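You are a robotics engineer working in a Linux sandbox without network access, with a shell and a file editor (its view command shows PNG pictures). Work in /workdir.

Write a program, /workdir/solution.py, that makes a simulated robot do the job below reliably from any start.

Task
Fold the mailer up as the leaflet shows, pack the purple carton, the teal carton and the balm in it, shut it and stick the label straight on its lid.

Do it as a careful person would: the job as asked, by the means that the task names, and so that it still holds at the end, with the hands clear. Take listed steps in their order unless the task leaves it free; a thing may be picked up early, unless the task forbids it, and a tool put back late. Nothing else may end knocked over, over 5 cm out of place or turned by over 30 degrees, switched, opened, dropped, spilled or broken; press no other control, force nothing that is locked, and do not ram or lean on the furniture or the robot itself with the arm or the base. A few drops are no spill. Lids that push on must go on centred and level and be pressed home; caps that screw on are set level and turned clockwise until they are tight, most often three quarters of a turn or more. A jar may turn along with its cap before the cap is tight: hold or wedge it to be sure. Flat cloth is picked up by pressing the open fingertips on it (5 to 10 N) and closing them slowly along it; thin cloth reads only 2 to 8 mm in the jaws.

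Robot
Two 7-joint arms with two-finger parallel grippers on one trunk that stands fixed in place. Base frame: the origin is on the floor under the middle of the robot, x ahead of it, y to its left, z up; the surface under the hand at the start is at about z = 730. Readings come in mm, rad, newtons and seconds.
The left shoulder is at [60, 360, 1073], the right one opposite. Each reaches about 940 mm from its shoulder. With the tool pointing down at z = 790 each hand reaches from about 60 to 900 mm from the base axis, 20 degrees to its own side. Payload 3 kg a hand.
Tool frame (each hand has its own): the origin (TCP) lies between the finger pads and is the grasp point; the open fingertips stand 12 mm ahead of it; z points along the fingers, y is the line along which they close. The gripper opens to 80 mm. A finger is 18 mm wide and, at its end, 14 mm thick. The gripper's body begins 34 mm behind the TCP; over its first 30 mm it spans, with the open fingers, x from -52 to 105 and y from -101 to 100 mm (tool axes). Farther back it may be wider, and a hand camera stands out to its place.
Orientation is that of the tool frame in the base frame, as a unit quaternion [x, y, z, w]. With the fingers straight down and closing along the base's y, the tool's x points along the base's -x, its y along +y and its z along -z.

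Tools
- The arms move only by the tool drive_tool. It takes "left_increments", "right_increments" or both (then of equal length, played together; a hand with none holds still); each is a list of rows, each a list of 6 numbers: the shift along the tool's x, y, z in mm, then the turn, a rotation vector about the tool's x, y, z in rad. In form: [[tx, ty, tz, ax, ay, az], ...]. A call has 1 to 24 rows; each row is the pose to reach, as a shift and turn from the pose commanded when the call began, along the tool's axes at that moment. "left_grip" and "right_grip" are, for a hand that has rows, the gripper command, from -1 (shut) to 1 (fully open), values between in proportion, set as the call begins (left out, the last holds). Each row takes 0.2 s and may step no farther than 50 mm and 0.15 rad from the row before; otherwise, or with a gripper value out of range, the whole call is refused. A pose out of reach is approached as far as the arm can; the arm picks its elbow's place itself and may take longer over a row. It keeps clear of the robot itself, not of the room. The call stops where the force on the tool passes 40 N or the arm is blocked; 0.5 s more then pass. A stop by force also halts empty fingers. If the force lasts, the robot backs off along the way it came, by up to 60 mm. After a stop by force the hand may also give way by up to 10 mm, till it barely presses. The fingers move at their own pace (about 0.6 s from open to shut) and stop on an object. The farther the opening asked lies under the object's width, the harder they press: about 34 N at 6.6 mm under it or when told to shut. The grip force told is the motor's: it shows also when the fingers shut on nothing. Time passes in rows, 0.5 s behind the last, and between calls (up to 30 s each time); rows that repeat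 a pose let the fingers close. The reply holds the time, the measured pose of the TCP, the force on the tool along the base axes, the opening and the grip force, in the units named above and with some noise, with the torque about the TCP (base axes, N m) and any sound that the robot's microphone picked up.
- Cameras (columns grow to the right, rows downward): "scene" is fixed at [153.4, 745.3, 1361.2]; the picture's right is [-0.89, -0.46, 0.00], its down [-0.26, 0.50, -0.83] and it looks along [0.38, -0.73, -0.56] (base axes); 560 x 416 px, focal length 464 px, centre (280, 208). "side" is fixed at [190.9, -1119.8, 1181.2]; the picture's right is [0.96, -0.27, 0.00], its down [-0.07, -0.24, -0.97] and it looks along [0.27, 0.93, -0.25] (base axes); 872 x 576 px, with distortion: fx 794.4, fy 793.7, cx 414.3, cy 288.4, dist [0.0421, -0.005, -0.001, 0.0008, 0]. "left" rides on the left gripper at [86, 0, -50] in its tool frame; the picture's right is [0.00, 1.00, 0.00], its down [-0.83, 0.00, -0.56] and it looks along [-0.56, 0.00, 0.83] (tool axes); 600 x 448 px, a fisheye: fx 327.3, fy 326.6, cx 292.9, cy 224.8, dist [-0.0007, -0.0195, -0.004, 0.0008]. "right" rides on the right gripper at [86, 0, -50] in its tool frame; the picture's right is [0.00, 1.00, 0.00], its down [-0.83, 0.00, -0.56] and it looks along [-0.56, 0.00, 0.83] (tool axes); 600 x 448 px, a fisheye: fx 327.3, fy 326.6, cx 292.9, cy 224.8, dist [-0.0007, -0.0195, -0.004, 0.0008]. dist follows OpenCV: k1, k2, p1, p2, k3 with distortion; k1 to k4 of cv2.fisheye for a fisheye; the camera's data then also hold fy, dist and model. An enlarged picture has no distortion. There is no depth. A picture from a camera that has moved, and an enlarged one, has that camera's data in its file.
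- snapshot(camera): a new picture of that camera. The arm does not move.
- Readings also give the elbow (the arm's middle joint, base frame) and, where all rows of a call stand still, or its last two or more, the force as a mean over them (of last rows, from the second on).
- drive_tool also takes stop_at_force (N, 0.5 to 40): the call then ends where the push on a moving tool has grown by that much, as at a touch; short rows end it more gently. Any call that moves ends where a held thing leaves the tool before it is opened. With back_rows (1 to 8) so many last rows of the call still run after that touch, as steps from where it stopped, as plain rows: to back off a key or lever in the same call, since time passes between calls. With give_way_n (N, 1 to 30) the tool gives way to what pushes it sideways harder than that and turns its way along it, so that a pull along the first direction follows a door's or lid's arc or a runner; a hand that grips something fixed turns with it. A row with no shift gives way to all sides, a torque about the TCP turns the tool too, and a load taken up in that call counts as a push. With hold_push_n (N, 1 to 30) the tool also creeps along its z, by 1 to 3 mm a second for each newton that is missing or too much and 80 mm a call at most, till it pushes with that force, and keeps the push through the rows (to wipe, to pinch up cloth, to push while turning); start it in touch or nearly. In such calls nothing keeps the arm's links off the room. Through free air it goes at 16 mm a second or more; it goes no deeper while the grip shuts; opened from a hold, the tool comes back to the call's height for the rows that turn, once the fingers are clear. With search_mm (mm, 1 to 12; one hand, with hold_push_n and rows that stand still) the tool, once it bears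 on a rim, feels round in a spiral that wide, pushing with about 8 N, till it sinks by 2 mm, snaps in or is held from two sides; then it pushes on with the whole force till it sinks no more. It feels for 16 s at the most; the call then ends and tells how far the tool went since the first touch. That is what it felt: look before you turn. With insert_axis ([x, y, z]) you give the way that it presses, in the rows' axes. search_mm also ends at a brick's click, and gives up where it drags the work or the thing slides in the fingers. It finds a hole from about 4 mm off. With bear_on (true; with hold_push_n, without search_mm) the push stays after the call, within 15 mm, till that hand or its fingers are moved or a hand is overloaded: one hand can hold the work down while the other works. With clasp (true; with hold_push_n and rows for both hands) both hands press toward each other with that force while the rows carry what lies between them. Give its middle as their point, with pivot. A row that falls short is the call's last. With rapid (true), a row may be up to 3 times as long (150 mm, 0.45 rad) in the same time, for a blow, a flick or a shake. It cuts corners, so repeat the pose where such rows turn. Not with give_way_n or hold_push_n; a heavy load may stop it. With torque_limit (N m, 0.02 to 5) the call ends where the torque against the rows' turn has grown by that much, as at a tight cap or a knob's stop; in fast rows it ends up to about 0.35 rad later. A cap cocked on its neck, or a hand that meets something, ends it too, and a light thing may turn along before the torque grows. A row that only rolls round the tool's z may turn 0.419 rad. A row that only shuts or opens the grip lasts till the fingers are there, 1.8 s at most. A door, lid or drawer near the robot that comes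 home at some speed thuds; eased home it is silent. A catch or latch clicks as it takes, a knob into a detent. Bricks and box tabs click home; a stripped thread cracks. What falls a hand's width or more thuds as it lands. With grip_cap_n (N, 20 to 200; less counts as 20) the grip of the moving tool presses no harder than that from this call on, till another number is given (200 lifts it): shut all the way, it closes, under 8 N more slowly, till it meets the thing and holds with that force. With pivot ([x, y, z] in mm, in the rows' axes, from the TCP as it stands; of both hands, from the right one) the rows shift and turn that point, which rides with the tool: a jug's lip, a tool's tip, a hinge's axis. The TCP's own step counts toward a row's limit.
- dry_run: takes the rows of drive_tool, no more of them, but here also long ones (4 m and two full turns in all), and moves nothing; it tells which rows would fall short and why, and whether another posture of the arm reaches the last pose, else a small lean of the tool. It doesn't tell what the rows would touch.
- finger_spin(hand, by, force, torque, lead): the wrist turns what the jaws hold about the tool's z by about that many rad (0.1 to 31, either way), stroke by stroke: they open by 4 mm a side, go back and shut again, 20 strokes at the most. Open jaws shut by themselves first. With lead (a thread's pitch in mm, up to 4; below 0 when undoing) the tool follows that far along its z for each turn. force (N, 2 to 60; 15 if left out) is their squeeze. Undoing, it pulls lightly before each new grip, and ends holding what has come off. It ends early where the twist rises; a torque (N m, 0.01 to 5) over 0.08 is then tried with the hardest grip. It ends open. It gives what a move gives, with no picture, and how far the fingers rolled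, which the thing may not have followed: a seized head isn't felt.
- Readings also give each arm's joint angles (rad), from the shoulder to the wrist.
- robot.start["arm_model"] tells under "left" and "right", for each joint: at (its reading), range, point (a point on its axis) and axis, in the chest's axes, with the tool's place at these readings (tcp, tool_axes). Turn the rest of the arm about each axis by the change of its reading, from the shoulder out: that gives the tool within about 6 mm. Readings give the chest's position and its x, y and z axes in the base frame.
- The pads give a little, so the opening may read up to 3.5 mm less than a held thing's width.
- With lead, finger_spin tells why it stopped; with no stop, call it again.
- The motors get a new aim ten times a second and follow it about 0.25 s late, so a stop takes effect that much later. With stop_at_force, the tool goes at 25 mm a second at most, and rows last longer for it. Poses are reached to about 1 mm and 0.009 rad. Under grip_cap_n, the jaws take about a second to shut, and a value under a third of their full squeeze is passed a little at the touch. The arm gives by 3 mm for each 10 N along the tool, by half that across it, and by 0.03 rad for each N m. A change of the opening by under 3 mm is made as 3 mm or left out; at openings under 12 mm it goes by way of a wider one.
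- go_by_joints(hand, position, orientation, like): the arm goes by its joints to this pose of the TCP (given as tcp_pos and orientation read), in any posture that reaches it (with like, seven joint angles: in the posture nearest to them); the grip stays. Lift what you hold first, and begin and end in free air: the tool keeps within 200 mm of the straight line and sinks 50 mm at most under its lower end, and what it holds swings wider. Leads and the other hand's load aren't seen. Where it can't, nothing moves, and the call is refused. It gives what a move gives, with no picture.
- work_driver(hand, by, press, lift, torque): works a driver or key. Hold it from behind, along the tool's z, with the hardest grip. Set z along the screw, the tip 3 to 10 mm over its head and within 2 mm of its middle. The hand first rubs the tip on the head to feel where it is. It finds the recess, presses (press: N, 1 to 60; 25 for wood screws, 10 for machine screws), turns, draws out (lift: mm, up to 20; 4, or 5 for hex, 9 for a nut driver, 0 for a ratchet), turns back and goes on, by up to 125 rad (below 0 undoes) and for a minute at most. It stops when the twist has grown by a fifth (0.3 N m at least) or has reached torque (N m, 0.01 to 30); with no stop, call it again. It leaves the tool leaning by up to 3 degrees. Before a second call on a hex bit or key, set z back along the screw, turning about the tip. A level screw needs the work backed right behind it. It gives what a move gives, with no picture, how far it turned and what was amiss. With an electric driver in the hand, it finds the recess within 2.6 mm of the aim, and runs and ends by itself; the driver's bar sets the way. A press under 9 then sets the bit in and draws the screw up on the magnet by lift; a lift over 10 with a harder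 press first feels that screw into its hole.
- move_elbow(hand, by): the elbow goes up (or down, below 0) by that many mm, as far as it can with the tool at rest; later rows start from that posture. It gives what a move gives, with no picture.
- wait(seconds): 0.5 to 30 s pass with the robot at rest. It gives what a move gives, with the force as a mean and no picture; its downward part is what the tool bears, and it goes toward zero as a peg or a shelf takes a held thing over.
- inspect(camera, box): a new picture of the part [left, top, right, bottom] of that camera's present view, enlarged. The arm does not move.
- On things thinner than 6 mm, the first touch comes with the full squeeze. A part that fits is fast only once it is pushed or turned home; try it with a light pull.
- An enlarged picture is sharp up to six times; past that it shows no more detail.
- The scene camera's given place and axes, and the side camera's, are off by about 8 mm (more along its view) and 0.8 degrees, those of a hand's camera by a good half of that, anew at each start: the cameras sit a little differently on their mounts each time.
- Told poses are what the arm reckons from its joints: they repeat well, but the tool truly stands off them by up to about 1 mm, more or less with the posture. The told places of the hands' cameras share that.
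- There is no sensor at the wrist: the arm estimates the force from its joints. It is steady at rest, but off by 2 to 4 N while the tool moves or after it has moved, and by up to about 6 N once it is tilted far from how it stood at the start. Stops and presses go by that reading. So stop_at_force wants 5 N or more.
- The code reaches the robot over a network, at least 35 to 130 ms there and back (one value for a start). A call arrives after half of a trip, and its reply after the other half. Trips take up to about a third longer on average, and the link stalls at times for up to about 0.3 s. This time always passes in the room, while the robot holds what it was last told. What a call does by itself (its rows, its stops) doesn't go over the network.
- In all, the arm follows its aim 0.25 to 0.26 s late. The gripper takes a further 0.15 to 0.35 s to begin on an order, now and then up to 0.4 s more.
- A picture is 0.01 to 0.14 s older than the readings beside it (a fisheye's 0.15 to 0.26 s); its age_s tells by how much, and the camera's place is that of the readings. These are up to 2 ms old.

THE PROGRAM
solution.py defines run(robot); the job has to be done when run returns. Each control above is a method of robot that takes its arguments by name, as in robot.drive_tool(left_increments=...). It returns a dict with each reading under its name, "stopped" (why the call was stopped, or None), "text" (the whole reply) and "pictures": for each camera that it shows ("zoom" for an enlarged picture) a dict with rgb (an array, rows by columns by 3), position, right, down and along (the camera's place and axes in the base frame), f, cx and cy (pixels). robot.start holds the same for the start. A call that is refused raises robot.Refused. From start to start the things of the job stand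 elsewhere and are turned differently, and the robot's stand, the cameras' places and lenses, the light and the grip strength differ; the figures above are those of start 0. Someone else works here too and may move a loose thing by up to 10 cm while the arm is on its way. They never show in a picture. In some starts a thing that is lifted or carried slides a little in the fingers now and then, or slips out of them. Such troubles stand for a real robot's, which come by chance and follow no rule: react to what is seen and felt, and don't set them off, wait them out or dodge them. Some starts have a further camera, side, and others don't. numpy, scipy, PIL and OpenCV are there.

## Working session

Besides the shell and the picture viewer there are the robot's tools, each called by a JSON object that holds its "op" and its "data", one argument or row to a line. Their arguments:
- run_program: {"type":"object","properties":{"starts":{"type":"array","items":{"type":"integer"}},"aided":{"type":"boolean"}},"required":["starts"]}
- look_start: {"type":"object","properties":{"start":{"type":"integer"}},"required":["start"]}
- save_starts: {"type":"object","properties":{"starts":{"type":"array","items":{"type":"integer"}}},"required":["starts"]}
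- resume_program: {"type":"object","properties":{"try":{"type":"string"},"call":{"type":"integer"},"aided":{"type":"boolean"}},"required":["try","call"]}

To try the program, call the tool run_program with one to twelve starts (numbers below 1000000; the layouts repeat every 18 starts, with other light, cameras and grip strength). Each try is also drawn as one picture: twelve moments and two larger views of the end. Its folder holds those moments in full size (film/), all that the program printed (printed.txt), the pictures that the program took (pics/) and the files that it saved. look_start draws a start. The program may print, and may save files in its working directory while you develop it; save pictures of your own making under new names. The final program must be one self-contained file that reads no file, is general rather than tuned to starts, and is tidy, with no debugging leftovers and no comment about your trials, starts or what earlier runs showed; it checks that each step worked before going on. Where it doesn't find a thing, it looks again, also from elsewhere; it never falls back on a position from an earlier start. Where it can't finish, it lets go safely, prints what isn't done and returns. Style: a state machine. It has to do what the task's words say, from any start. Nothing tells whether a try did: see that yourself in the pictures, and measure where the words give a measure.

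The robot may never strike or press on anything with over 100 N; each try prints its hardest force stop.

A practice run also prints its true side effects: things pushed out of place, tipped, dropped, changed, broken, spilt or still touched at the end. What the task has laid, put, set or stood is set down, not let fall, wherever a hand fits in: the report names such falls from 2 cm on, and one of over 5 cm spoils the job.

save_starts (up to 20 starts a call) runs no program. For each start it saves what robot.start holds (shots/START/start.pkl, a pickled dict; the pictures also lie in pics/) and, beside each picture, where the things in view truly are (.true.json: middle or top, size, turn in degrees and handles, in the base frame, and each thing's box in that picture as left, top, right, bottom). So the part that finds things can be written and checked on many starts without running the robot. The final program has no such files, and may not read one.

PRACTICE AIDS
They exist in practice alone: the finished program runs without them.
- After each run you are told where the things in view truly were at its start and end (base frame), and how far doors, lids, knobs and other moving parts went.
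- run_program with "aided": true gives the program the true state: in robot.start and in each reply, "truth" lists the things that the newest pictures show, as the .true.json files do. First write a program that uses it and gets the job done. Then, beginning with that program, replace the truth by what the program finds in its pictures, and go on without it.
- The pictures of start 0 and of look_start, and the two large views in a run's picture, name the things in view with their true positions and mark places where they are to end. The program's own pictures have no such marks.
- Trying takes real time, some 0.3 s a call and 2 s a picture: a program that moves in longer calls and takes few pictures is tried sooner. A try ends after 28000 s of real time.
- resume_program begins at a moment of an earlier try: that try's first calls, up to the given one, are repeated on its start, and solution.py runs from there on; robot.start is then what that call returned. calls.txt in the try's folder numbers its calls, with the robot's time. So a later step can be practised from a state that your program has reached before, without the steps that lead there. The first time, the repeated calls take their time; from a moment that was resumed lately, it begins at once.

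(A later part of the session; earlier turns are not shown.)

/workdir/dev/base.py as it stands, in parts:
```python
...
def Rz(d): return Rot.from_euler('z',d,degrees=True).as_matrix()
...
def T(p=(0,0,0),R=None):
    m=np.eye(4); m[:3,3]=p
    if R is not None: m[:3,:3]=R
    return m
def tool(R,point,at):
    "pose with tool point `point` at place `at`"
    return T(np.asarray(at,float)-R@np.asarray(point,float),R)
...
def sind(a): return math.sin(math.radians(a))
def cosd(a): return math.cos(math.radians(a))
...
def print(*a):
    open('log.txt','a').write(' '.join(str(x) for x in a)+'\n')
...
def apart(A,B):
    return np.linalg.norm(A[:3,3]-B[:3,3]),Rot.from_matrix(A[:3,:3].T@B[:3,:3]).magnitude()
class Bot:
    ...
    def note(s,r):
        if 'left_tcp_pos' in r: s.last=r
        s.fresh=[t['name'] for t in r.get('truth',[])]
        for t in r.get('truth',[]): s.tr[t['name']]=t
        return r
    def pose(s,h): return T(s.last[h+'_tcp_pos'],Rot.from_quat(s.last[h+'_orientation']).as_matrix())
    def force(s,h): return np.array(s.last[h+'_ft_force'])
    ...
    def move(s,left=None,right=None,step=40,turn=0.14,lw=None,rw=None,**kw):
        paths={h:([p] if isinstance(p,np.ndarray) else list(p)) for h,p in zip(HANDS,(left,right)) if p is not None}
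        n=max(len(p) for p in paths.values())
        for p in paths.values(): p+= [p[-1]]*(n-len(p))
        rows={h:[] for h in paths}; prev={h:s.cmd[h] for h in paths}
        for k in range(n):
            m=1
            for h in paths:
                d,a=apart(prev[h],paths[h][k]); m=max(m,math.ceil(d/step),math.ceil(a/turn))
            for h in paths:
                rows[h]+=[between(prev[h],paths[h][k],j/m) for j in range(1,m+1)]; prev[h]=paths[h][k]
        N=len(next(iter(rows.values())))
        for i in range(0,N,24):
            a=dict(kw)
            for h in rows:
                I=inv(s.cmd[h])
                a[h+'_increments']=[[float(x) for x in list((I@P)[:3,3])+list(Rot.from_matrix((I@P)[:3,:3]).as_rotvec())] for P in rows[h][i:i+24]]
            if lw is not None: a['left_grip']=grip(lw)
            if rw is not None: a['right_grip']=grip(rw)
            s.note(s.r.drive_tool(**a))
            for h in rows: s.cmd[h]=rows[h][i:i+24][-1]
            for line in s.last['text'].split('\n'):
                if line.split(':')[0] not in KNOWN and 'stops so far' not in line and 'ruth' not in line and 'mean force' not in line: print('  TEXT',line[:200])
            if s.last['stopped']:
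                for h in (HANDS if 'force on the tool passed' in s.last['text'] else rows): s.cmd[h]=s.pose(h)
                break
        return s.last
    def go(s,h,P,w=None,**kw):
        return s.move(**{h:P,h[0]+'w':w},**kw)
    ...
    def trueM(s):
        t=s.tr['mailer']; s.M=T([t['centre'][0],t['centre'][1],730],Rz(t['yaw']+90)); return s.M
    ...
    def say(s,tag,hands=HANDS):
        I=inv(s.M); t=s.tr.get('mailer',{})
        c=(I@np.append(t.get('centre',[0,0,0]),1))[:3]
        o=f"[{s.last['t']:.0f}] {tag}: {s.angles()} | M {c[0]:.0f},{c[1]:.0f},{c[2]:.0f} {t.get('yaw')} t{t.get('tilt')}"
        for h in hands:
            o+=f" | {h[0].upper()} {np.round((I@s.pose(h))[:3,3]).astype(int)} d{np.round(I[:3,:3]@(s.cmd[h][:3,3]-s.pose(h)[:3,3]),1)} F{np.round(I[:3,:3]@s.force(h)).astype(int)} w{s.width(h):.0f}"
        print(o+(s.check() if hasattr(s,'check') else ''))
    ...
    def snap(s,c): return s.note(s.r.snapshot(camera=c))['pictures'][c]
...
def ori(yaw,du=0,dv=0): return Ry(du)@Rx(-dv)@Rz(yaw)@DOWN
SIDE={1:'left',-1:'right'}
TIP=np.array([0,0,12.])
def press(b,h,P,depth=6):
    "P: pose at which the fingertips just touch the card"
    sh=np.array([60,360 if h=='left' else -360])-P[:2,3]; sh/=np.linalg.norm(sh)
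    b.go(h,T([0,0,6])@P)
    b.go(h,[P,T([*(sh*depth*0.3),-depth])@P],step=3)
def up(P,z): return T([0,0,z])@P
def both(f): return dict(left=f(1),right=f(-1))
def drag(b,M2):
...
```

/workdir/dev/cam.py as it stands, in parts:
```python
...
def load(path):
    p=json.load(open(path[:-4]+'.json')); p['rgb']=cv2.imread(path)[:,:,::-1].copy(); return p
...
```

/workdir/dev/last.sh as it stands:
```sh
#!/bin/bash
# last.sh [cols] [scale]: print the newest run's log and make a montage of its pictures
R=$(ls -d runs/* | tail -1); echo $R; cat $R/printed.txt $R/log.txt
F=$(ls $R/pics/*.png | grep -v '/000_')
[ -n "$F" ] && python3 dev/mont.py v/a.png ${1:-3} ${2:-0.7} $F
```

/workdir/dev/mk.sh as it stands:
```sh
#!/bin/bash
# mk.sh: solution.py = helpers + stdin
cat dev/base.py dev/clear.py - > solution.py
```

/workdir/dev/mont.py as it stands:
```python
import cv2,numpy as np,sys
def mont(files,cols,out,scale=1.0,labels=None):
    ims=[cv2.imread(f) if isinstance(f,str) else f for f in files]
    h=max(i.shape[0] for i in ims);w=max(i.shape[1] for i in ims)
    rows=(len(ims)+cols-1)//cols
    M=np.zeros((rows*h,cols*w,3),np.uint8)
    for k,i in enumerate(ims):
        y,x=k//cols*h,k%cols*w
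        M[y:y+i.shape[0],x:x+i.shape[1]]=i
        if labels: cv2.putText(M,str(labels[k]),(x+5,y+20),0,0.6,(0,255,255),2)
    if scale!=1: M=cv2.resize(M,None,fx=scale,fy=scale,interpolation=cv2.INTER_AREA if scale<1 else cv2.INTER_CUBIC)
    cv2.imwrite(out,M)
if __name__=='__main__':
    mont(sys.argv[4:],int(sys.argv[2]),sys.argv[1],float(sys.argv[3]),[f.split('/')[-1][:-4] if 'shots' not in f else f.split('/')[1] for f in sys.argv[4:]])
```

{"op": "resume_program", "data": {
  "try": "024_start0",
  "call": 5,
  "aided": true
}}

```text
start 0: the program ran to its end; ended at 51 s after 28 calls; force stops 0; side effects: swap box is still touched; picture: runs/025_start0/film.png
truly, at the start (base frame, mm): mailer middle [529.0, 147.0, 731.0], turned -106.0 degrees; purple carton middle [774.0, -134.0, 749.0], turned -12.0 degrees; mailer inside top [533.0, 146.0, 733.0], turned -106.0 degrees; teal carton middle [760.0, -189.0, 749.0], turned -15.0 degrees; balm middle [746.0, -244.0, 747.0], turned -18.0 degrees; label middle [410.0, -187.0, 805.0], turned -76.0 degrees; label feeder middle [447.0, -178.0, 767.0], turned -76.0 degrees; swatch stick middle [624.0, -368.0, 748.0], turned 89.0 degrees; swatch stick middle [658.0, -368.0, 748.0], turned 90.0 degrees; mailer front wall middle [440.0, 173.0, 731.0], turned to 0.0 degrees (shut 90.0, open 0.0); swatch stick middle [691.0, -368.0, 748.0], turned 91.0 degrees; mailer back wall middle [618.0, 121.0, 731.0], turned to -0.0 degrees (shut 90.0, open 0.0); mailer left outer wall middle [565.0, 272.0, 731.0], turned to 0.0 degrees (shut 90.0, open 0.0); mailer right outer wall middle [492.0, 23.0, 731.0], turned to 0.0 degrees (shut 90.0, open 0.0); mailer left front ear middle [475.0, 291.0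, 731.0], turned to -0.0 degrees (shut 90.0, open 0.0); mailer right front ear middle [406.0, 56.0, 731.0], turned to -0.0 degrees (shut 90.0, open 0.0)
truly, at the end (base frame, mm): mailer middle [421.0, 211.0, 731.0], turned -90.0 degrees; purple carton middle [774.0, -134.0, 749.0], turned -12.0 degrees; mailer inside top [425.0, 211.0, 733.0], turned -90.0 degrees; teal carton middle [760.0, -189.0, 749.0], turned -15.0 degrees; balm middle [746.0, -244.0, 747.0], turned -18.0 degrees; label middle [410.0, -187.0, 805.0], turned -76.0 degrees; mailer right outer wall middle [421.0, 81.0, 732.0], turned to 0.0 degrees (shut 90.0, open 0.0); mailer back wall middle [514.0, 211.0, 732.0], turned to 0.0 degrees (shut 90.0, open 0.0); mailer front wall middle [328.0, 210.0, 732.0], turned to 0.0 degrees (shut 90.0, open 0.0); mailer left front ear middle [329.0, 333.0, 732.0], turned to 0.0 degrees (shut 90.0, open 0.0); mailer right back ear middle [513.0, 89.0, 734.0], turned to 5.9 degrees (shut 90.0, open 0.0); mailer right wall top middle [421.0, 46.0, 732.0], turned to 0.1 degrees (shut 90.0, open 0.0); mailer right front ear middle [329.0, 88.0, 732.0], turned to 0.1 degrees (shut 90.0, open 0.0); mailer right inner wall middle [421.0, 12.0, 732.0], turned to 0.0 degrees (shut 90.0, open 0.0); mailer left outer wall middle [420.0, 341.0, 732.0], turned to 0.0 degrees (shut 90.0, open 0.0); mailer left wall top middle [420.0, 376.0, 732.0], turned to 0.1 degrees (shut 90.0, open 0.0)
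truly, parts that move: mailer front wall turns from 90 (shut) to 0 (open) degrees: 0 at the start, 0 to 0 on the way, 0 at the end; mailer back wall turns from 90 (shut) to 0 (open) degrees: -0 at the start, -0 to -0 on the way, 0 at the end; mailer left outer wall turns from 90 (shut) to 0 (open) degrees: 0 at the start, 0 to 0 on the way, 0 at the end; mailer right outer wall turns from 90 (shut) to 0 (open) degrees: 0 at the start, 0 to 0 on the way, 0 at the end; mailer left front ear turns from 90 (shut) to 0 (open) degrees: -0 at the start, -0 to -0 on the way, 0 at the end; mailer right front ear turns from 90 (shut) to 0 (open) degrees: -0 at the start, -0 to 0.1 on the way, 0.1 at the end; mailer left wall top turns from 90 (shut) to 0 (open) degrees: 0 at the start, 0 to 0.1 on the way, 0.1 at the end; mailer right wall top turns from 90 (shut) to 0 (open) degrees: 0 at the start, 0 to 0.1 on the way, 0.1 at the end
```

```bash
cd /workdir; dev/last.sh 2 1.3
```

```text
runs/025_start0
[17] dragged:  | M -29,64,1 -90.0 t0 | L [-45 197  15] d[-1.1 1.2 -3.9] F[ 0 -2 12] w40 | R [-32 -61  15] d[-0.1 0.3 -4.4] F[ 1 -6 12] w40
[420.0 208.0 730.0] -90.0
[24] in:  | M 0,0,2 -90.0 t0 | L [ 85 122  15] d[0.4 -3.9 -0.3] F[-1 12  0] w61 | R [  85 -121   15] d[-0.2 3.0 -0.6] F[ -2 -11   4] w61
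[26] a=8: LBE=6 RBE=5 | M 0,0,2 -90.0 t0 | L [ 85 122  22] d[0.4 -3.3 0.6] F[0 9 1] w61 | R [  86 -122   22] d[-0.5 3.5 1.2] F[ 0 -9  1] w61
[27] a=16: LBE=15 RBE=13 | M 0,0,2 -90.0 t0 | L [ 85 122  32] d[0.2 -3.6 -0.5] F[-1 12  2] w61 | R [  85 -121   30] d[-0.4 3.0 0.9] F[  0 -10   2] w61
[28] a=25: LBE=23 RBE=22 | M 1,0,2 -90.0 t0 | L [ 86 120  41] d[-0.5 -2.8 -0.8] F[-2 11  4] w61 | R [  86 -120   41] d[-1.2 2.8 -0.3] F[ 0 -9  4] w61
[29] a=35: LBE=6 RBE=6 | M 1,3,2 -90.0 t0 | L [ 85 114  50] d[0.2 -0.2 0.7] F[-1  2 -1] w60 | R [  86 -113   51] d[-0.5 -0.7 -0.1] F[ 0  0 -1] w60
[30] a=45: LBE=6 RBE=6 | M 1,3,2 -90.0 t0 | L [ 85 110  60] d[0.3 0.2 -0.0] F[-2  1  1] w60 | R [  84 -110   60] d[0.5 -0.2 0.2] F[-2 -2 -2] w60
[32] a=55: LBE=6 RBE=6 | M 1,3,2 -90.0 t0 | L [ 85 104  68] d[0.1 0.2 0.3] F[-2  2  0] w60 | R [  84 -104   68] d[0.6 -0.6 0.0] F[0 0 0] w60
[34] off: LBE=6 RBE=6 | M 1,3,2 -90.0 t0 | L [ 85 126  49] d[0.3 -0.0 0.4] F[-1  1  0] w60 | R [  85 -126   49] d[0.2 -0.9 -0.2] F[0 2 0] w60
[35] up: LBE=6 RBE=6 | M 1,3,2 -90.0 t0 | L [ 85 126 128] d[-0.2 0.3 0.8] F[0 2 0] w60 | R [  84 -126  129] d[0.5 -0.6 0.1] F[0 1 0] w60
  TEXT left hand out of reach, approached as far as the arm can: row 1 (row 1: the arm would meet the robot's body; short by 8.0 mm and 0.0 rad)
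  TEXT left hand out of reach, approached as far as the arm can: row 2 (row 2: the arm would meet the robot's body; short by 6.0 mm and 0.0 rad)
[44] neg -10: RBE=6 | M 1,3,1 -90.0 t0 | L [-116  119   96] d[0.1 -33.8 -90.2] F[-2  1  1] w0 | R [  9 -40  16] d[-0.1 -1.2 -4.7] F[ 0  0 11] w40
  TEXT left hand out of reach, approached as far as the arm can: row 1 (row 1: the arm would meet the robot's body; short by 3.0 mm and 0.0 rad)
[45] neg -20: RBE=6 | M 1,3,1 -90.0 t0 | L [-116  119   96] d[2.4 -33.9 -99.0] F[-2  1  1] w0 | R [  9 -40  16] d[-0.1 -1.2 -4.7] F[ 0  0 10] w40
  TEXT left hand out of reach, approached as far as the arm can: row 2 (row 2: the arm would meet the robot's body; short by 6.0 mm and 0.0 rad)
[46] neg -30: RBE=6 | M 1,3,1 -90.0 t0 | L [-116  119   95] d[6.3 -34.0 -106.4] F[-2  2  1] w0 | R [  9 -40  16] d[-0.1 -1.2 -4.7] F[ 0  0 11] w40
[48] neg -45: RBE=6 | M 1,3,1 -90.0 t0 | L [-108  119   85] d[6.2 -34.1 -106.9] F[-2  2  2] w0 | R [  9 -40  16] d[-0.1 -1.2 -4.7] F[ 0  1 10] w40
[49] neg -60: RBE=6 | M 1,3,1 -90.0 t0 | L [-96 119  76] d[5.9 -34.3 -106.6] F[-1  1  1] w0 | R [  9 -40  16] d[-0.1 -1.2 -4.7] F[ 0  1 10] w40
  TEXT left hand out of reach, approached as far as the arm can: row 6 (row 6: joint 1, 4 at its end (1 is at the shoulder); short by 6.0 mm and 0.0 rad)
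[51] rel: RBE=6 | M 1,3,1 -90.0 t0 | L [-110  119  115] d[-6.3 -34.0 -70.6] F[-2  1  2] w0 | R [  9 -40  16] d[-0.1 -1.2 -4.7] F[ 1  0 10] w40
```

View /workdir/start0/pics/000_side.png

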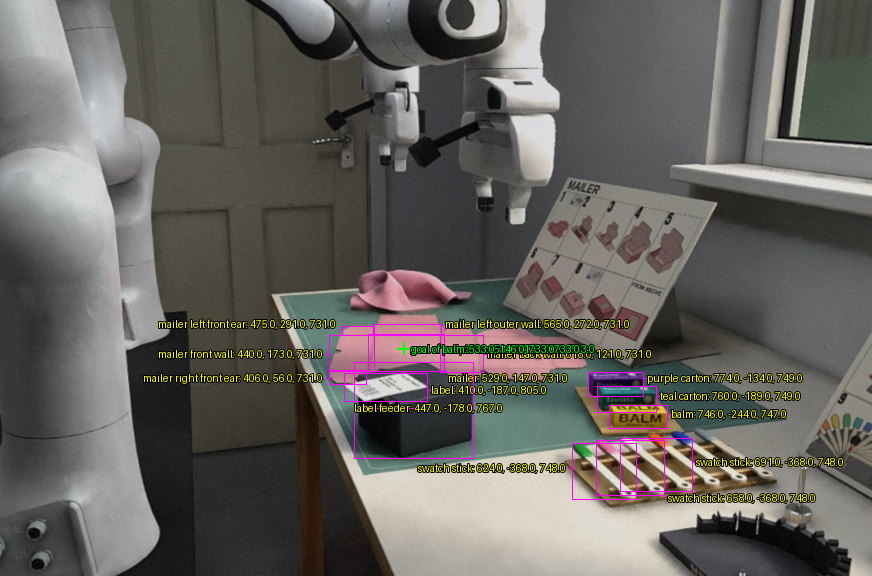

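```bash
cd /workdir; python3 - <<'E'
import pickle,numpy as np
np.set_printoptions(precision=3,suppress=True,linewidth=200)
for s in (0,5):
    d=pickle.load(open(f'shots/{s}/start.pkl','rb'))
    m=d['arm_model']
    for h in ('left','right'):
        print(h,m[h])
    print(d['chest position'],d['chest axes'])
for s in range(18):
    d=pickle.load(open(f'shots/{s}/start.pkl','rb'))
    print(s,d['chest position'],d['left_tcp_pos'],d['right_tcp_pos'],list(d['pictures']))
E
```

```text
left {'at': [0.33301, -0.15324, 0.09495, 2.26771, 0.01763, 1.02695, 0.41801], 'range': [[-2.86234, 2.86234], [-1.72788, 1.72788], [-2.86234, 2.86234], [0.10472, 3.03687], [-2.86234, 2.86234], [-0.57596, 3.12414], [-3.64774, 2.07694]], 'point': [[60.0, 360.0, 0.0], [60.0, 360.0, 0.0], [14.4, 375.8, 312.3], [88.6, 341.8, 324.8], [427.3, 189.9, 196.5], [427.3, 189.9, 196.5], [507.6, 154.1, 89.5]], 'axis': [[0.0, 0.0, -1.0], [0.3269, 0.9451, 0.0], [0.1443, -0.0499, -0.9883], [0.4139, 0.9102, 0.0145], [-0.7818, 0.3473, 0.5178], [0.4056, 0.9141, -0.0007], [0.0007, 0.0004, 1.0]], 'slides': [False, False, False, False, False, False, False], 'tcp': [507.6, 154.1, -10.5], 'tool_axes': [[-1.0, -0.0004, 0.0007], [-0.0004, 1.0, -0.0004], [-0.0007, -0.0004, -1.0]]}
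right {'at': [0.11327, -0.15568, 0.10018, 2.32268, 0.01833, 0.9732, 0.20159], 'range': [[-2.86234, 2.86234], [-1.72788, 1.72788], [-2.86234, 2.86234], [0.10472, 3.03687], [-2.86234, 2.86234], [-0.57596, 3.12414], [-3.64774, 2.07694]], 'point': [[60.0, -360.0, 0.0], [60.0, -360.0, 0.0], [11.3, -365.5, 312.2], [91.0, -348.2, 324.9], [447.2, -273.7, 177.3], [447.2, -273.7, 177.3], [533.5, -256.1, 70.4]], 'axis': [[0.0, 0.0, 1.0], [-0.1131, 0.9936, 0.0], [-0.154, -0.0175, 0.9879], [-0.2107, 0.9774, -0.0155], [0.8103, 0.1657, -0.5621], [-0.2006, 0.9797, -0.0003], [0.0008, -0.0001, -1.0]], 'slides': [False, False, False, False, False, False, False], 'tcp': [533.6, -256.1, -29.6], 'tool_axes': [[-1.0, -0.0004, -0.0008], [-0.0004, 1.0, -0.0001], [0.0008, -0.0001, -1.0]]}
[-0.1, -0.1, 1072.9] [[1.0, 0.0, 0.0], [0.0, 1.0, 0.0], [0.0, 0.0, 1.0]]
left {'at': [0.36076, 0.00768, 0.11764, 2.33368, -0.00087, 0.79988, 0.48031], 'range': [[-2.86234, 2.86234], [-1.72788, 1.72788], [-2.86234, 2.86234], [0.10472, 3.03687], [-2.86234, 2.86234], [-0.57596, 3.12414], [-3.64774, 2.07694]], 'point': [[60.0, 360.0, 0.0], [60.0, 360.0, 0.0], [62.3, 359.1, 316.0], [135.5, 321.2, 315.4], [431.1, 167.8, 107.1], [431.1, 167.8, 107.1], [509.2, 127.2, 0.2]], 'axis': [[0.0, 0.0, -1.0], [0.3529, 0.9357, 0.0], [-0.0072, 0.0027, -1.0], [0.4602, 0.8878, -0.0009], [-0.6368, 0.3308, 0.6965], [0.4607, 0.8875, -0.0003], [-0.0003, 0.0005, 1.0]], 'slides': [False, False, False, False, False, False, False], 'tcp': [509.2, 127.1, -99.8], 'tool_axes': [[-1.0, -0.0015, -0.0003], [-0.0015, 1.0, -0.0005], [0.0003, -0.0005, -1.0]]}
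right {'at': [0.17471, -0.0925, 0.09128, 2.36876, 0.01047, 0.86499, 0.25831], 'range': [[-2.86234, 2.86234], [-1.72788, 1.72788], [-2.86234, 2.86234], [0.10472, 3.03687], [-2.86234, 2.86234], [-0.57596, 3.12414], [-3.64774, 2.07694]], 'point': [[60.0, -360.0, 0.0], [60.0, -360.0, 0.0], [31.3, -365.1, 314.6], [110.5, -343.4, 322.2], [444.6, -254.2, 135.9], [444.6, -254.2, 135.9], [529.6, -231.7, 28.9]], 'axis': [[0.0, 0.0, 1.0], [-0.1739, 0.9848, 0.0], [-0.091, -0.0161, 0.9957], [-0.2625, 0.9649, -0.0084], [0.7358, 0.1946, -0.6486], [-0.256, 0.9667, -0.0004], [0.0001, -0.0004, -1.0]], 'slides': [False, False, False, False, False, False, False], 'tcp': [529.6, -231.7, -71.1], 'tool_axes': [[-1.0, -0.0006, -0.0001], [-0.0006, 1.0, -0.0004], [0.0001, -0.0004, -1.0]]}
[0.1, -0.2, 1073.0] [[1.0, 0.0004, 0.0], [-0.0004, 1.0, 0.0], [0.0, 0.0, 1.0]]
0 [-0.1, -0.1, 1072.9] [507.6, 154.1, 1062.6] [533.7, -256.2, 1043.4] ['scene', 'right', 'left', 'side']
1 [-0.1, 0.0, 1072.8] [407.1, 54.7, 1066.7] [554.6, -354.7, 1067.9] ['scene', 'right', 'left', 'side']
2 [-0.1, 0.1, 1073.0] [628.6, 283.1, 981.3] [497.1, -243.2, 1070.9] ['scene', 'right', 'left', 'side']
3 [-0.2, 0.0, 1073.0] [480.3, 66.9, 976.2] [516.2, -298.6, 970.2] ['scene', 'right', 'left', 'side']
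4 [0.0, -0.1, 1073.0] [468.8, 240.6, 1027.9] [501.0, -168.6, 992.2] ['scene', 'right', 'left', 'side']
5 [0.1, -0.2, 1073.0] [509.1, 127.3, 972.9] [529.5, -231.7, 1002.0] ['scene', 'right', 'left', 'side']
6 [0.1, 0.0, 1073.0] [640.7, 156.2, 972.8] [580.5, -302.5, 1003.4] ['scene', 'right', 'left', 'side']
7 [0.0, -0.2, 1073.0] [553.4, 229.8, 978.9] [622.3, -252.5, 994.2] ['scene', 'right', 'left', 'side']
8 [0.1, 0.1, 1073.1] [601.3, 191.9, 975.7] [615.3, -271.0, 986.3] ['scene', 'right', 'left', 'side']
9 [-0.1, -0.1, 1073.0] [464.0, 264.8, 1075.8] [505.4, -147.7, 1048.8] ['scene', 'right', 'left', 'side']
10 [-0.0, -0.1, 1073.0] [448.9, 320.2, 1000.5] [417.6, -581.0, 1052.4] ['scene', 'right', 'left', 'side']
11 [0.1, -0.0, 1073.1] [495.8, 221.2, 1074.1] [493.6, -232.9, 1013.5] ['scene', 'right', 'left', 'side']
12 [-0.1, -0.0, 1073.1] [492.1, 204.4, 976.8] [574.6, -240.2, 987.5] ['scene', 'right', 'left', 'side']
13 [0.1, -0.1, 1073.0] [468.9, 262.5, 1017.2] [595.9, -140.1, 976.8] ['scene', 'right', 'left', 'side']
14 [0.1, 0.2, 1073.0] [499.6, 263.1, 1064.2] [512.3, -153.2, 996.1] ['scene', 'right', 'left', 'side']
15 [0.0, -0.0, 1072.9] [503.6, 106.9, 1028.1] [573.5, -279.3, 976.3] ['scene', 'right', 'left', 'side']
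16 [0.0, 0.1, 1072.9] [478.7, 77.7, 984.7] [507.9, -371.2, 970.6] ['scene', 'right', 'left', 'side']
17 [-0.1, -0.1, 1072.9] [521.2, 309.9, 1007.2] [496.9, -215.5, 1025.3] ['scene', 'right', 'left', 'side']
```

```bash
cd /workdir; cat runs/025_start0/calls.txt | head -8; dev/mk.sh <<'E'
def run(robot):
    b=Bot(robot); M=b.trueM()
    drag(b,T([392,160,730],Rz(1)))
    M=b.trueM()
    H=M@tool(ori(-90),TIP,[30,50,3])
    def F(a): return M@tool(ori(90),TIP,[-61.5-55*cosd(a)+(9*sind(a)),-75,3+55*sind(a)])
    b.move(left=up(H,60),right=up(F(0),60),lw=40,rw=0)
    press(b,'left',H,5)
    b.go('right',F(0))
    for a in (-10,-20,-30,-40):
        b.go('right',F(a),step=4); b.say(f'neg {a}')
        if np.linalg.norm(b.force('right'))>14: break
    b.snap('side')
    b.go('right',up(F(0),30),step=8); b.say('rel')
    b.move(left=up(H,100),right=up(F(0),100)); b.say('up')
    w=60
    M=b.trueM()
    def L(s,a,pre,dz=0,lean=4): return M@tool(ori(0,0,s*lean),[0,s*w/2,12],[85,s*(95+(57-pre)*cosd(a)+1.5*sind(a)),max(0.5,(57-pre)*sind(a)+0.5-dz)])
    b.move(**both(lambda s:up(L(s,0,-6),60)),lw=w,rw=w)
    b.move(**both(lambda s:up(L(s,0,-6),6)))
    b.move(**both(lambda s:[L(s,0,-6),L(s,0,4.5)]),step=3); b.say('in')
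    b.move(**both(lambda s:[L(s,a,4.5) for a in (8,16,24,30)]),step=5); b.say('s1')
    b.move(**both(lambda s:[L(s,a,p) for a,p in ((20,1),(10,-3),(0,-5))]),step=8); b.say('s1 off')
    b.move(**both(lambda s:[L(s,0,3)]+[L(s,a,p,8,4+a*.25) for a,p in ((12,3),(20,3),(30,2),(40,1),(50,0),(60,0))]),step=5); b.say('s2')
    b.move(**both(lambda s:[L(s,a,p,8,4+a*.25) for a,p in ((45,0),(30,0),(25,-6))]),step=8); b.say('s2 off')
    def P(s,a,r=57,dz=12,lean=0):
        return M@tool(ori(-90*s,0,s*lean),[-9,0,12],[85,s*(95+r*cosd(a)+1.5*sind(a)),1.5+r*sind(a)-1.5*cosd(a)-dz])
    b.move(**both(lambda s:up(L(s,25,-8,8,10),70)))
    b.move(**both(lambda s:up(P(s,15,66,5),80)),lw=0,rw=0)
    b.move(**both(lambda s:P(s,15,66,5))); b.say('ready')
    b.move(**both(lambda s:[P(s,a) for a in (30,45,60,75)]+[P(s,90,57,14)]),step=8); b.say('90')
    b.move(**both(lambda s:[P(s,a,44,0,(a-90)*.2) for a in range(100,171,10)]),step=8); b.say('170')
    b.snap('scene')
    b.move(**both(lambda s:[P(s,a,44,0,(a-90)*.2) for a in range(160,79,-20)]),step=16); b.say('rel')
    b.move(**both(lambda s:up(b.cmd[SIDE[s]],80))); b.say('up')
E
```

```text
1 3.4 s drive_tool
2 4.8 s drive_tool
3 6.1 s drive_tool
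4 10.1 s drive_tool
5 11.3 s drive_tool
6 12.1 s drive_tool
7 13.2 s drive_tool
8 14.6 s drive_tool
```

{"op": "resume_program", "data": {
  "try": "024_start0",
  "call": 5,
  "aided": true
}}

```text
start 0: the program ran to its end; ended at 64 s after 31 calls; force stops 0; side effects: none; picture: runs/026_start0/film.png
truly, at the start (base frame, mm): mailer middle [529.0, 147.0, 731.0], turned -106.0 degrees; purple carton middle [774.0, -134.0, 749.0], turned -12.0 degrees; mailer inside top [533.0, 146.0, 733.0], turned -106.0 degrees; teal carton middle [760.0, -189.0, 749.0], turned -15.0 degrees; balm middle [746.0, -244.0, 747.0], turned -18.0 degrees; label middle [410.0, -187.0, 805.0], turned -76.0 degrees; label feeder middle [447.0, -178.0, 767.0], turned -76.0 degrees; swatch stick middle [624.0, -368.0, 748.0], turned 89.0 degrees; swatch stick middle [658.0, -368.0, 748.0], turned 90.0 degrees; mailer front wall middle [440.0, 173.0, 731.0], turned to 0.0 degrees (shut 90.0, open 0.0); swatch stick middle [691.0, -368.0, 748.0], turned 91.0 degrees; mailer back wall middle [618.0, 121.0, 731.0], turned to -0.0 degrees (shut 90.0, open 0.0); mailer left outer wall middle [565.0, 272.0, 731.0], turned to 0.0 degrees (shut 90.0, open 0.0); mailer right outer wall middle [492.0, 23.0, 731.0], turned to 0.0 degrees (shut 90.0, open 0.0); mailer left front ear middle [475.0, 291.0, 731.0], turned to -0.0 degrees (shut 90.0, open 0.0); mailer right front ear middle [406.0, 56.0, 731.0], turned to -0.0 degrees (shut 90.0, open 0.0)
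truly, at the end (base frame, mm): mailer middle [403.0, 159.0, 732.0], turned -89.0 degrees; purple carton middle [774.0, -134.0, 749.0], turned -12.0 degrees; mailer inside top [407.0, 159.0, 733.0], turned -89.0 degrees; teal carton middle [760.0, -189.0, 749.0], turned -15.0 degrees; balm middle [746.0, -244.0, 747.0], turned -18.0 degrees; label middle [410.0, -187.0, 805.0], turned -76.0 degrees; mailer left back ear middle [493.0, 257.0, 759.0], turned to 88.5 degrees (shut 90.0, open 0.0); mailer right back ear middle [496.0, 65.0, 759.0], turned to 88.3 degrees (shut 90.0, open 0.0); mailer right outer wall middle [405.0, 29.0, 732.0], turned to 0.0 degrees (shut 90.0, open 0.0); mailer left outer wall middle [400.0, 289.0, 732.0], turned to 0.0 degrees (shut 90.0, open 0.0); mailer right wall top middle [406.0, -6.0, 732.0], turned to 0.1 degrees (shut 90.0, open 0.0); mailer left wall top middle [400.0, 324.0, 732.0], turned to 0.1 degrees (shut 90.0, open 0.0); mailer left lid wing middle [586.0, 273.0, 732.0], turned to 0.0 degrees (shut 90.0, open 0.0); mailer right lid wing middle [590.0, 52.0, 732.0], turned to 0.0 degrees (shut 90.0, open 0.0); mailer back wall middle [496.0, 161.0, 731.0], turned to -0.0 degrees (shut 90.0, open 0.0); mailer right inner wall middle [407.0, -40.0, 732.0], turned to -0.0 degrees (shut 90.0, open 0.0)
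truly, parts that move: mailer front wall turns from 90 (shut) to 0 (open) degrees: 0 at the start, -44 to 0 on the way, -19.6 at the end; mailer back wall turns from 90 (shut) to 0 (open) degrees: -0 at the start, -0.2 to -0 on the way, -0 at the end; mailer left outer wall turns from 90 (shut) to 0 (open) degrees: 0 at the start, 0 to 0 on the way, 0 at the end; mailer right outer wall turns from 90 (shut) to 0 (open) degrees: 0 at the start, 0 to 0 on the way, 0 at the end; mailer left front ear turns from 90 (shut) to 0 (open) degrees: -0 at the start, -0 to -0 on the way, 0 at the end; mailer right front ear turns from 90 (shut) to 0 (open) degrees: -0 at the start, -0 to -0 on the way, 0 at the end; mailer left wall top turns from 90 (shut) to 0 (open) degrees: 0 at the start, 0 to 0.1 on the way, 0.1 at the end; mailer right wall top turns from 90 (shut) to 0 (open) degrees: 0 at the start, 0 to 0.1 on the way, 0.1 at the end
```

```bash
cd /workdir; dev/last.sh 2 1.0
```

```text
runs/026_start0
[17] dragged:  | M -45,15,1 -89.0 t0 | L [-61 145  15] d[-1.7 0.8 -3.9] F[ 3  1 10] w40 | R [ -47 -114   15] d[-2.0 0.2 -4.4] F[ 3 -4  9] w40
[402.0 159.0 730.0] -89.0
[26] neg -10: FW=-10 | M -0,0,1 -89.0 t0 | L [29 50 15] d[-0.6 0.2 -5.2] F[ 1  2 13] w40 | R [-117  -75    8] d[-0.6 -0.3 -2.3] F[1 1 6] w0
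[27] neg -20: FW=-20 | M -0,0,1 -89.0 t0 | L [29 50 15] d[-0.6 0.2 -5.2] F[ 1  2 13] w40 | R [-115  -75    0] d[-1.5 0.0 -3.9] F[ 3 -2  8] w0
[28] neg -30: FW=-33 | M -0,0,1 -89.0 t0 | L [29 50 15] d[-0.6 0.2 -5.2] F[ 1  2 14] w40 | R [-113  -74  -10] d[-0.7 -0.6 -3.0] F[1 1 8] w0 !R:finger/table -4
[30] neg -40: FW=-44 | M -0,0,1 -89.0 t0 | L [29 50 15] d[-0.6 0.2 -5.2] F[ 1  2 13] w40 | R [-109  -75  -18] d[-0.1 -0.1 -2.8] F[-1  1  7] w0 !R:finger/table -12
[32] rel: FW=-20 | M -0,0,1 -89.0 t0 | L [29 50 15] d[-0.7 0.1 -5.2] F[ 1  2 12] w40 | R [-116  -75   46] d[-0.2 0.2 -0.7] F[ 1  0 -1] w0
[34] up: FW=-20 | M -0,0,2 -89.0 t0 | L [ 31  50 115] d[-0.7 -0.1 0.4] F[0 0 0] w40 | R [-117  -75  115] d[0.8 -0.1 0.2] F[0 2 0] w0
[40] in:  | M -0,0,2 -89.0 t0 | L [ 86 122  15] d[-0.6 -4.0 -0.1] F[-1 11  2] w62 | R [  86 -121   15] d[-0.6 3.0 -0.5] F[  0 -10   3] w61
[42] s1: LBE=28 RBE=27 | M -0,0,1 -89.0 t0 | L [ 86 116  42] d[-0.7 -3.4 -1.3] F[-1 10  4] w61 | R [  85 -116   41] d[-0.1 3.4 -0.6] F[ 0 -9  3] w61
[44] s1 off: LBE=10 RBE=10 | M -0,0,2 -89.0 t0 | L [ 86 128  15] d[-0.9 -0.1 -0.5] F[-2  1  4] w60 | R [  85 -127   15] d[-0.1 -0.9 -0.8] F[-1 -1  1] w60
[49] s2: LBE=57 RBE=56 | M -0,0,2 -89.0 t1 | L [ 85 101  63] d[0.3 -0.3 0.1] F[-1  2  0] w60 | R [ 85 -99  63] d[-0.3 -0.9 -0.4] F[-1 -1  1] w60
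[51] s2 off: LBE=27 RBE=27 | M 0,1,2 -89.0 t0 | L [ 85 126  35] d[0.3 -0.5 0.9] F[-2  1  2] w60 | R [  85 -125   37] d[-0.0 -0.3 -0.3] F[-1  0 -1] w60
[56] ready: LBE=27 RBE=27 | M 0,1,2 -89.0 t0 | L [ 84 168  25] d[0.9 0.2 -0.5] F[1 0 1] w0 | R [  85 -167   25] d[0.1 -0.9 -1.2] F[-1  1  1] w0
[58] 90: LBE=90 RBE=90 | M -0,0,2 -89.0 t0 | L [ 85 105  56] d[0.2 0.3 0.6] F[0 1 0] w0 | R [  84 -105   56] d[0.6 -0.6 0.1] F[ 0 -2  1] w0 !L:finger/left back ear 1, R:finger/right back ear 2
[60] 170: LBE=172 RBE=172 | M 1,-0,2 -89.0 t0 | L [85 64 21] d[0.1 -0.2 -1.1] F[-1  2  3] w0 | R [ 85 -64  21] d[-0.0 -0.3 -1.5] F[-2 -4  3] w0
[62] rel: LBE=89 RBE=88 | M 1,-0,2 -89.0 t0 | L [ 85 113  56] d[-0.2 -0.1 0.6] F[1 0 1] w0 | R [  86 -112   57] d[-0.6 -0.5 -0.5] F[0 0 0] w0
[64] up: LBE=88 RBE=88 | M 1,-0,2 -89.0 t0 | L [ 85 113 137] d[-0.5 0.2 0.2] F[-1  0  0] w0 | R [  85 -112  138] d[0.1 -1.1 -0.8] F[1 0 1] w0
```

```bash
cd /workdir; python3 - <<'E'
s=open('dev/base.py').read()
s=s.replace("""            if s.last['stopped']:
""","""            if 'out of reach' in s.last['text']:
                for h in rows:
                    if apart(s.cmd[h],s.pose(h))[0]>12: s.cmd[h]=s.pose(h)
                raise RuntimeError('reach')
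            if s.last['stopped']:
""")
open('dev/base.py','w').write(s)
E
cat > dev/mk.sh <<'E'
#!/bin/bash
# mk.sh: solution.py = helpers + steps + stdin (body of go(b))
cat dev/base.py dev/clear.py dev/steps.py > solution.py
echo "def go(b):" >> solution.py
cat - >> solution.py
cat >> solution.py <<'F'
def run(robot):
    b=Bot(robot)
    try: go(b)
    except RuntimeError as e: print('ABORT',e)
F
E
cat > dev/steps.py <<'E'
def mark(b,name): print(f'--- {name} done at t={b.last["t"]:.1f}')
EAR=dict(u=85,v=95,L=57,pre=4.5,tilt=-8,r=44)
WING=dict(u=198,v=87,L=54,pre=6.5,tilt=0,r=42)
def raise_pair(b,F):
    M=b.trueM(); w=60
    def L(s,a,pre): return M@tool(ori(0,0,s*4),[0,s*w/2,12],[F['u'],s*(F['v']+(F['L']-pre)*cosd(a)+1.5*sind(a)),(F['L']-pre)*sind(a)+0.5])
    b.move(**both(lambda s:[up(L(s,0,-6),45),up(L(s,0,-6),6)]),lw=w,rw=w)
    b.move(**both(lambda s:[L(s,0,-6),L(s,0,F['pre'])]),step=4); b.say('in')
    b.move(**both(lambda s:[L(s,a,F['pre']) for a in (8,16,24,31)]),step=5); b.say('s1')
    b.move(**both(lambda s:[L(s,20,1),L(s,12,-8),up(L(s,12,-8),35)]),step=12); b.say('s1 off')
def crease_pair(b,F,hold=0):
    M=b.M
    def P(s,a,r,dz=12,lean=0):
        return M@tool(ori(-90*s,F['tilt']*min(1,a/90),s*lean),[-9,0,12],[F['u'],s*(F['v']+r*cosd(a)+1.5*sind(a)),max(1,1.5+r*sind(a)-1.5*cosd(a)-dz)])
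    L=F['L']
    b.move(**both(lambda s:[up(P(s,0,L+6),60),P(s,0,L+6)]),lw=0,rw=0); b.say('ready')
    b.move(**both(lambda s:[P(s,a,L-p) for a,p in ((5,1),(15,2),(30,2),(45,1),(60,0),(75,0))]+[P(s,90,L,L-F['r'])]),step=8); b.say('90')
    b.move(**both(lambda s:[P(s,a,F['r'],0,(a-90)*.2) for a in range(100,171,10)]),step=8); b.say('170')
    if hold: b.note(b.r.wait(seconds=hold)); b.say('held')
    b.move(**both(lambda s:[P(s,a,F['r'],0,(a-90)*.2) for a in range(160,79,-20)]),step=16); b.say('rel')
    b.move(**both(lambda s:up(b.cmd[SIDE[s]],40)))
def front_wall(b):
    M=b.trueM()
    H=M@tool(ori(-90),TIP,[82,45,3])
    def P(a,lean):
        R=ori(180,-lean)
        if a<90-lean: # the wall's edge rides on the finger's side
            e=np.array([-61.5-62.5*cosd(a)-1.5*sind(a),-50,1.5+62.5*sind(a)-1.5*cosd(a)])
            return M@tool(R,[9,0,12-16],e)
        e=np.array([-61.5-46.5*cosd(a)-1.5*sind(a),-50,1.5+46.5*sind(a)-1.5*cosd(a)])
        n=np.array([-sind(a),0,-cosd(a)])
        dip=min(0,(R@np.array([-18,0,0.]))@n)
        return M@tool(R,[9,0,12],e-n*dip)
    S=T(M[:3,:3]@[-8,0,-18])@P(0,45)
    b.move(left=up(H,80),right=T(M[:3,:3]@[-25,0,90])@S,lw=80,rw=0)
    b.move(left=up(H,8),right=T(M[:3,:3]@[-25,0,0])@S); press(b,'left',H); b.say('hold')
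    b.go('right',[S,P(0,45)],step=10); b.say('under')
    lean=lambda a:np.interp(a,[90,170],[45,33])
    for A in ((10,20,30,44,46),range(55,100,10),range(105,146,10),(155,165,171)):
        b.go('right',[P(a,lean(a)) for a in A],step=8); b.say(f'a={A[-1]}')
    b.go('right',[P(a,lean(a)) for a in range(160,69,-15)],step=14); b.say('rel')
    b.move(left=up(H,100),right=T(M[:3,:3]@[-30,0,80])@b.cmd['right']); b.say('up')
E
dev/mk.sh <<'E'
    drag(b,T([448,165,730],Rz(1))); mark(b,'drag')
    raise_pair(b,WING); raise_pair(b,EAR); mark(b,'raise')
    crease_pair(b,WING,10); crease_pair(b,EAR); mark(b,'crease')
    front_wall(b); mark(b,'front')
    b.snap('scene')
E
```

```text
(no output)
```

{"op": "resume_program", "data": {
  "try": "024_start0",
  "call": 5,
  "aided": true
}}

```text
start 0: the program ran to its end; ended at 80 s after 31 calls; force stops 1, the hardest at 40 N; side effects: swap box is still touched; swap box front is still touched; picture: runs/027_start0/film.png
truly, at the start (base frame, mm): mailer middle [529.0, 147.0, 731.0], turned -106.0 degrees; purple carton middle [774.0, -134.0, 749.0], turned -12.0 degrees; mailer inside top [533.0, 146.0, 733.0], turned -106.0 degrees; teal carton middle [760.0, -189.0, 749.0], turned -15.0 degrees; balm middle [746.0, -244.0, 747.0], turned -18.0 degrees; label middle [410.0, -187.0, 805.0], turned -76.0 degrees; label feeder middle [447.0, -178.0, 767.0], turned -76.0 degrees; swatch stick middle [624.0, -368.0, 748.0], turned 89.0 degrees; swatch stick middle [658.0, -368.0, 748.0], turned 90.0 degrees; mailer front wall middle [440.0, 173.0, 731.0], turned to 0.0 degrees (shut 90.0, open 0.0); swatch stick middle [691.0, -368.0, 748.0], turned 91.0 degrees; mailer back wall middle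 [618.0, 121.0, 731.0], turned to -0.0 degrees (shut 90.0, open 0.0); mailer left outer wall middle [565.0, 272.0, 731.0], turned to 0.0 degrees (shut 90.0, open 0.0); mailer right outer wall middle [492.0, 23.0, 731.0], turned to 0.0 degrees (shut 90.0, open 0.0); mailer left front ear middle [475.0, 291.0, 731.0], turned to -0.0 degrees (shut 90.0, open 0.0); mailer right front ear middle [406.0, 56.0, 731.0], turned to -0.0 degrees (shut 90.0, open 0.0)
truly, at the end (base frame, mm): mailer middle [455.0, 160.0, 743.0], turned -87.0 degrees; purple carton middle [774.0, -134.0, 749.0], turned -12.0 degrees; mailer inside top [459.0, 160.0, 744.0], turned -87.0 degrees; teal carton middle [760.0, -189.0, 749.0], turned -15.0 degrees; balm middle [746.0, -244.0, 747.0], turned -18.0 degrees; label middle [410.0, -187.0, 805.0], turned -76.0 degrees; mailer front wall middle [376.0, 156.0, 781.0], turned to 43.2 degrees (shut 90.0, open 0.0); mailer back wall middle [547.0, 164.0, 732.0], turned to 11.2 degrees (shut 90.0, open 0.0); mailer left back ear middle [541.0, 260.0, 759.0], turned to 88.5 degrees (shut 90.0, open 0.0); mailer right front ear middle [383.0, 34.0, 780.0], turned to 0.0 degrees (shut 90.0, open 0.0); mailer left lid wing middle [635.0, 250.0, 754.0], turned to 103.1 degrees (shut 90.0, open 0.0); mailer lid middle [638.0, 168.0, 732.0], turned to -0.0 degrees (shut 90.0, open 0.0); mailer left outer wall middle [449.0, 290.0, 745.0], turned to 2.3 degrees (shut 90.0, open 0.0); mailer right outer wall middle [461.0, 30.0, 744.0], turned to 0.2 degrees (shut 90.0, open 0.0); mailer right back ear middle [550.0, 69.0, 759.0], turned to 88.6 degrees (shut 90.0, open 0.0); mailer left wall top middle [447.0, 324.0, 746.0], turned to 0.1 degrees (shut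 90.0, open 0.0)
truly, parts that move: mailer front wall turns from 90 (shut) to 0 (open) degrees: 0 at the start, 0 to 43.2 on the way, 43.2 at the end; mailer back wall turns from 90 (shut) to 0 (open) degrees: -0 at the start, -0 to 11.2 on the way, 11.2 at the end; mailer left outer wall turns from 90 (shut) to 0 (open) degrees: 0 at the start, 0 to 2.3 on the way, 2.3 at the end; mailer right outer wall turns from 90 (shut) to 0 (open) degrees: 0 at the start, 0 to 0.2 on the way, 0.2 at the end; mailer left front ear turns from 90 (shut) to 0 (open) degrees: -0 at the start, -0 to -0 on the way, 0 at the end; mailer right front ear turns from 90 (shut) to 0 (open) degrees: -0 at the start, -0 to -0 on the way, 0 at the end; mailer left wall top turns from 90 (shut) to 0 (open) degrees: 0 at the start, 0 to 0.1 on the way, 0.1 at the end; mailer right wall top turns from 90 (shut) to 0 (open) degrees: 0 at the start, 0 to 0.1 on the way, 0.1 at the end
```

```bash
cd /workdir; dev/last.sh 2 1.4
```

```text
runs/027_start0
[16] dragged:  | M 1,20,1 -90.0 t0 | L [ -6 151  15] d[-0.7 2.1 -3.9] F[-1 -4 11] w40 | R [   7 -107   15] d[-0.4 0.4 -4.4] F[-1 -5 12] w40
[449.0 162.0 730.0] -90.0
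--- drag done at t=17.3
[23] in:  | M 0,0,2 -90.0 t0 | L [198 111  15] d[0.1 -5.9 -0.1] F[-1 11  3] w62 | R [ 199 -109   16] d[-1.1 4.0 -0.9] F[  0 -10   2] w61
[25] s1: LLW=27 RLW=29 | M 0,-1,2 -90.0 t0 | L [198 105  39] d[-0.1 -5.9 -0.4] F[-2 12  4] w62 | R [ 199 -103   41] d[-1.2 3.9 -2.1] F[  2 -10   4] w61 !HANDS body/body 10
[27] s1 off: LLW=9 RLW=9 | M 0,-1,2 -90.0 t0 | L [198 119  61] d[0.4 -0.1 1.4] F[0 3 1] w60 | R [ 197 -117   63] d[0.9 -1.7 -0.4] F[-1  0  0] w60
[30] in: LLW=9 RLW=9 | M 1,0,2 -90.0 t0 | L [ 85 122  15] d[0.1 -4.0 -0.2] F[-2 10  4] w61 | R [  86 -121   15] d[-0.8 3.0 -0.7] F[ 0 -8  1] w61
[32] s1: LBE=28 LLW=9 RBE=30 RLW=9 | M 1,0,2 -90.0 t0 | L [ 85 115  42] d[-0.1 -3.6 -0.3] F[-1 10  4] w61 | R [  86 -114   44] d[-0.7 2.5 -2.2] F[-1 -9  4] w61
[34] s1 off: LBE=10 LLW=9 RBE=10 RLW=9 | M 0,0,2 -90.0 t0 | L [ 84 130  62] d[0.8 -0.2 0.7] F[-1  1  0] w60 | R [  85 -129   64] d[0.0 -0.7 -0.6] F[0 1 0] w60
--- raise done at t=34.5
[38] ready: LBE=10 LLW=9 RBE=10 RLW=9 | M 0,0,2 -90.0 t0 | L [198 156  12] d[0.5 0.0 0.9] F[-1  1  0] w0 | R [ 199 -155   13] d[-0.8 -0.8 0.0] F[ 1  0 -1] w0
[41] 90: LBE=10 LLW=90 RBE=10 RLW=91 | M -1,0,2 -90.0 t0 | L [198  97  55] d[0.5 0.2 0.4] F[0 3 2] w0 | R [197 -96  55] d[0.6 -1.3 0.2] F[ 1 -1  0] w0 !L:finger/left lid wing 4, R:finger/right lid wing 4
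[43] 170: LBE=10 LLW=172 RBE=10 RLW=172 | M 0,0,2 -90.0 t0 | L [198  58  20] d[-0.1 -0.0 -1.0] F[-4  1  5] w0 | R [198 -57  21] d[-0.2 -1.1 -1.8] F[ 0 -1  2] w0
[54] held: LBE=10 LLW=172 RBE=10 RLW=172 | M 0,0,2 -90.0 t0 | L [198  58  20] d[-0.2 0.1 -1.0] F[-4  2  5] w0 | R [198 -57  21] d[-0.2 -1.1 -1.7] F[0 1 3] w0
[56] rel: LBE=10 LLW=103 RBE=10 RLW=103 | M 0,0,2 -90.0 t0 | L [197 104  54] d[0.7 0.2 0.4] F[1 0 1] w0 | R [ 198 -104   56] d[0.5 -0.8 -0.6] F[0 0 1] w0
  TEXT stopped in row 6 (right hand): the force on the tool passed its limit at 40 N (the readings are from after the stop); the commanded pose is now the measured one
[58] ready: LBE=10 LLW=103 RBE=10 RLW=103 | M 0,0,2 -90.0 t0 | L [ 84 167  12] d[0.0 0.0 0.0] F[0 0 2] w0 | R [  85 -167   13] d[0.0 0.0 0.0] F[ 0 -1  0] w0
[62] 90: LBE=89 LLW=103 RBE=90 RLW=103 | M -2,0,2 -90.0 t0 | L [ 84 106  57] d[-0.5 -0.6 0.5] F[-1  1  1] w0 | R [  83 -105   57] d[0.1 -0.5 0.5] F[ 0 -1  0] w0 !L:finger/left back ear -0, R:finger/right back ear -0
[64] 170: LBE=172 LLW=103 RBE=172 RLW=103 | M -1,1,2 -90.0 t0 | L [84 65 21] d[-0.7 -0.8 -1.5] F[-3  1  6] w0 | R [ 84 -64  22] d[0.0 0.6 -2.3] F[ 0 -1  7] w0
[66] rel: LBE=89 LLW=103 RBE=89 RLW=103 | M -2,1,2 -90.0 t0 | L [ 84 113  57] d[-0.3 -0.5 -0.1] F[-1  3 -1] w0 | R [  84 -113   56] d[-0.0 0.7 0.3] F[0 0 0] w0 !L:finger/left back ear 4
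--- crease done at t=66.4
[73] hold: LBE=88 LLW=103 RBE=89 RLW=103 | M 0,0,1 -90.0 t0 | L [82 45 15] d[-2.2 0.3 -5.9] F[-4  3 15] w80 | R [-160  -50  -28] d[-0.0 0.3 0.3] F[0 1 1] w0 !R:body/table -19, R:box/table -35, R:finger/table -31
[75] under: LBE=88 LLW=103 RBE=89 | M 0,0,1 -90.0 t0 | L [82 45 15] d[-2.2 0.3 -5.9] F[-3  3 15] w80 | R [-128  -51   -9] d[0.2 0.6 0.1] F[ 1 -2  0] w0 !R:body/table -0, R:box/table -17, R:finger/table -13, R:finger/front wall -1
[77] a=46: BW=4 FW=30 LBE=88 LLW=103 RBE=89 | M 3,0,6 -89.0 t4 | L [85 46 16] d[-4.4 -0.2 -6.9] F[ 4  3 16] w79 | R [-113  -50   35] d[3.0 0.5 1.0] F[-7 -2 -1] w0 !L:body/left lid wing -1
  TEXT right hand out of reach, approached as far as the arm can: row 9 (row 9: the arm would meet the other arm; short by 4.0 mm and 0.0 rad)
ABORT reachls: cannot access 'runs/027_start0/pics/*.png': No such file or directory
```

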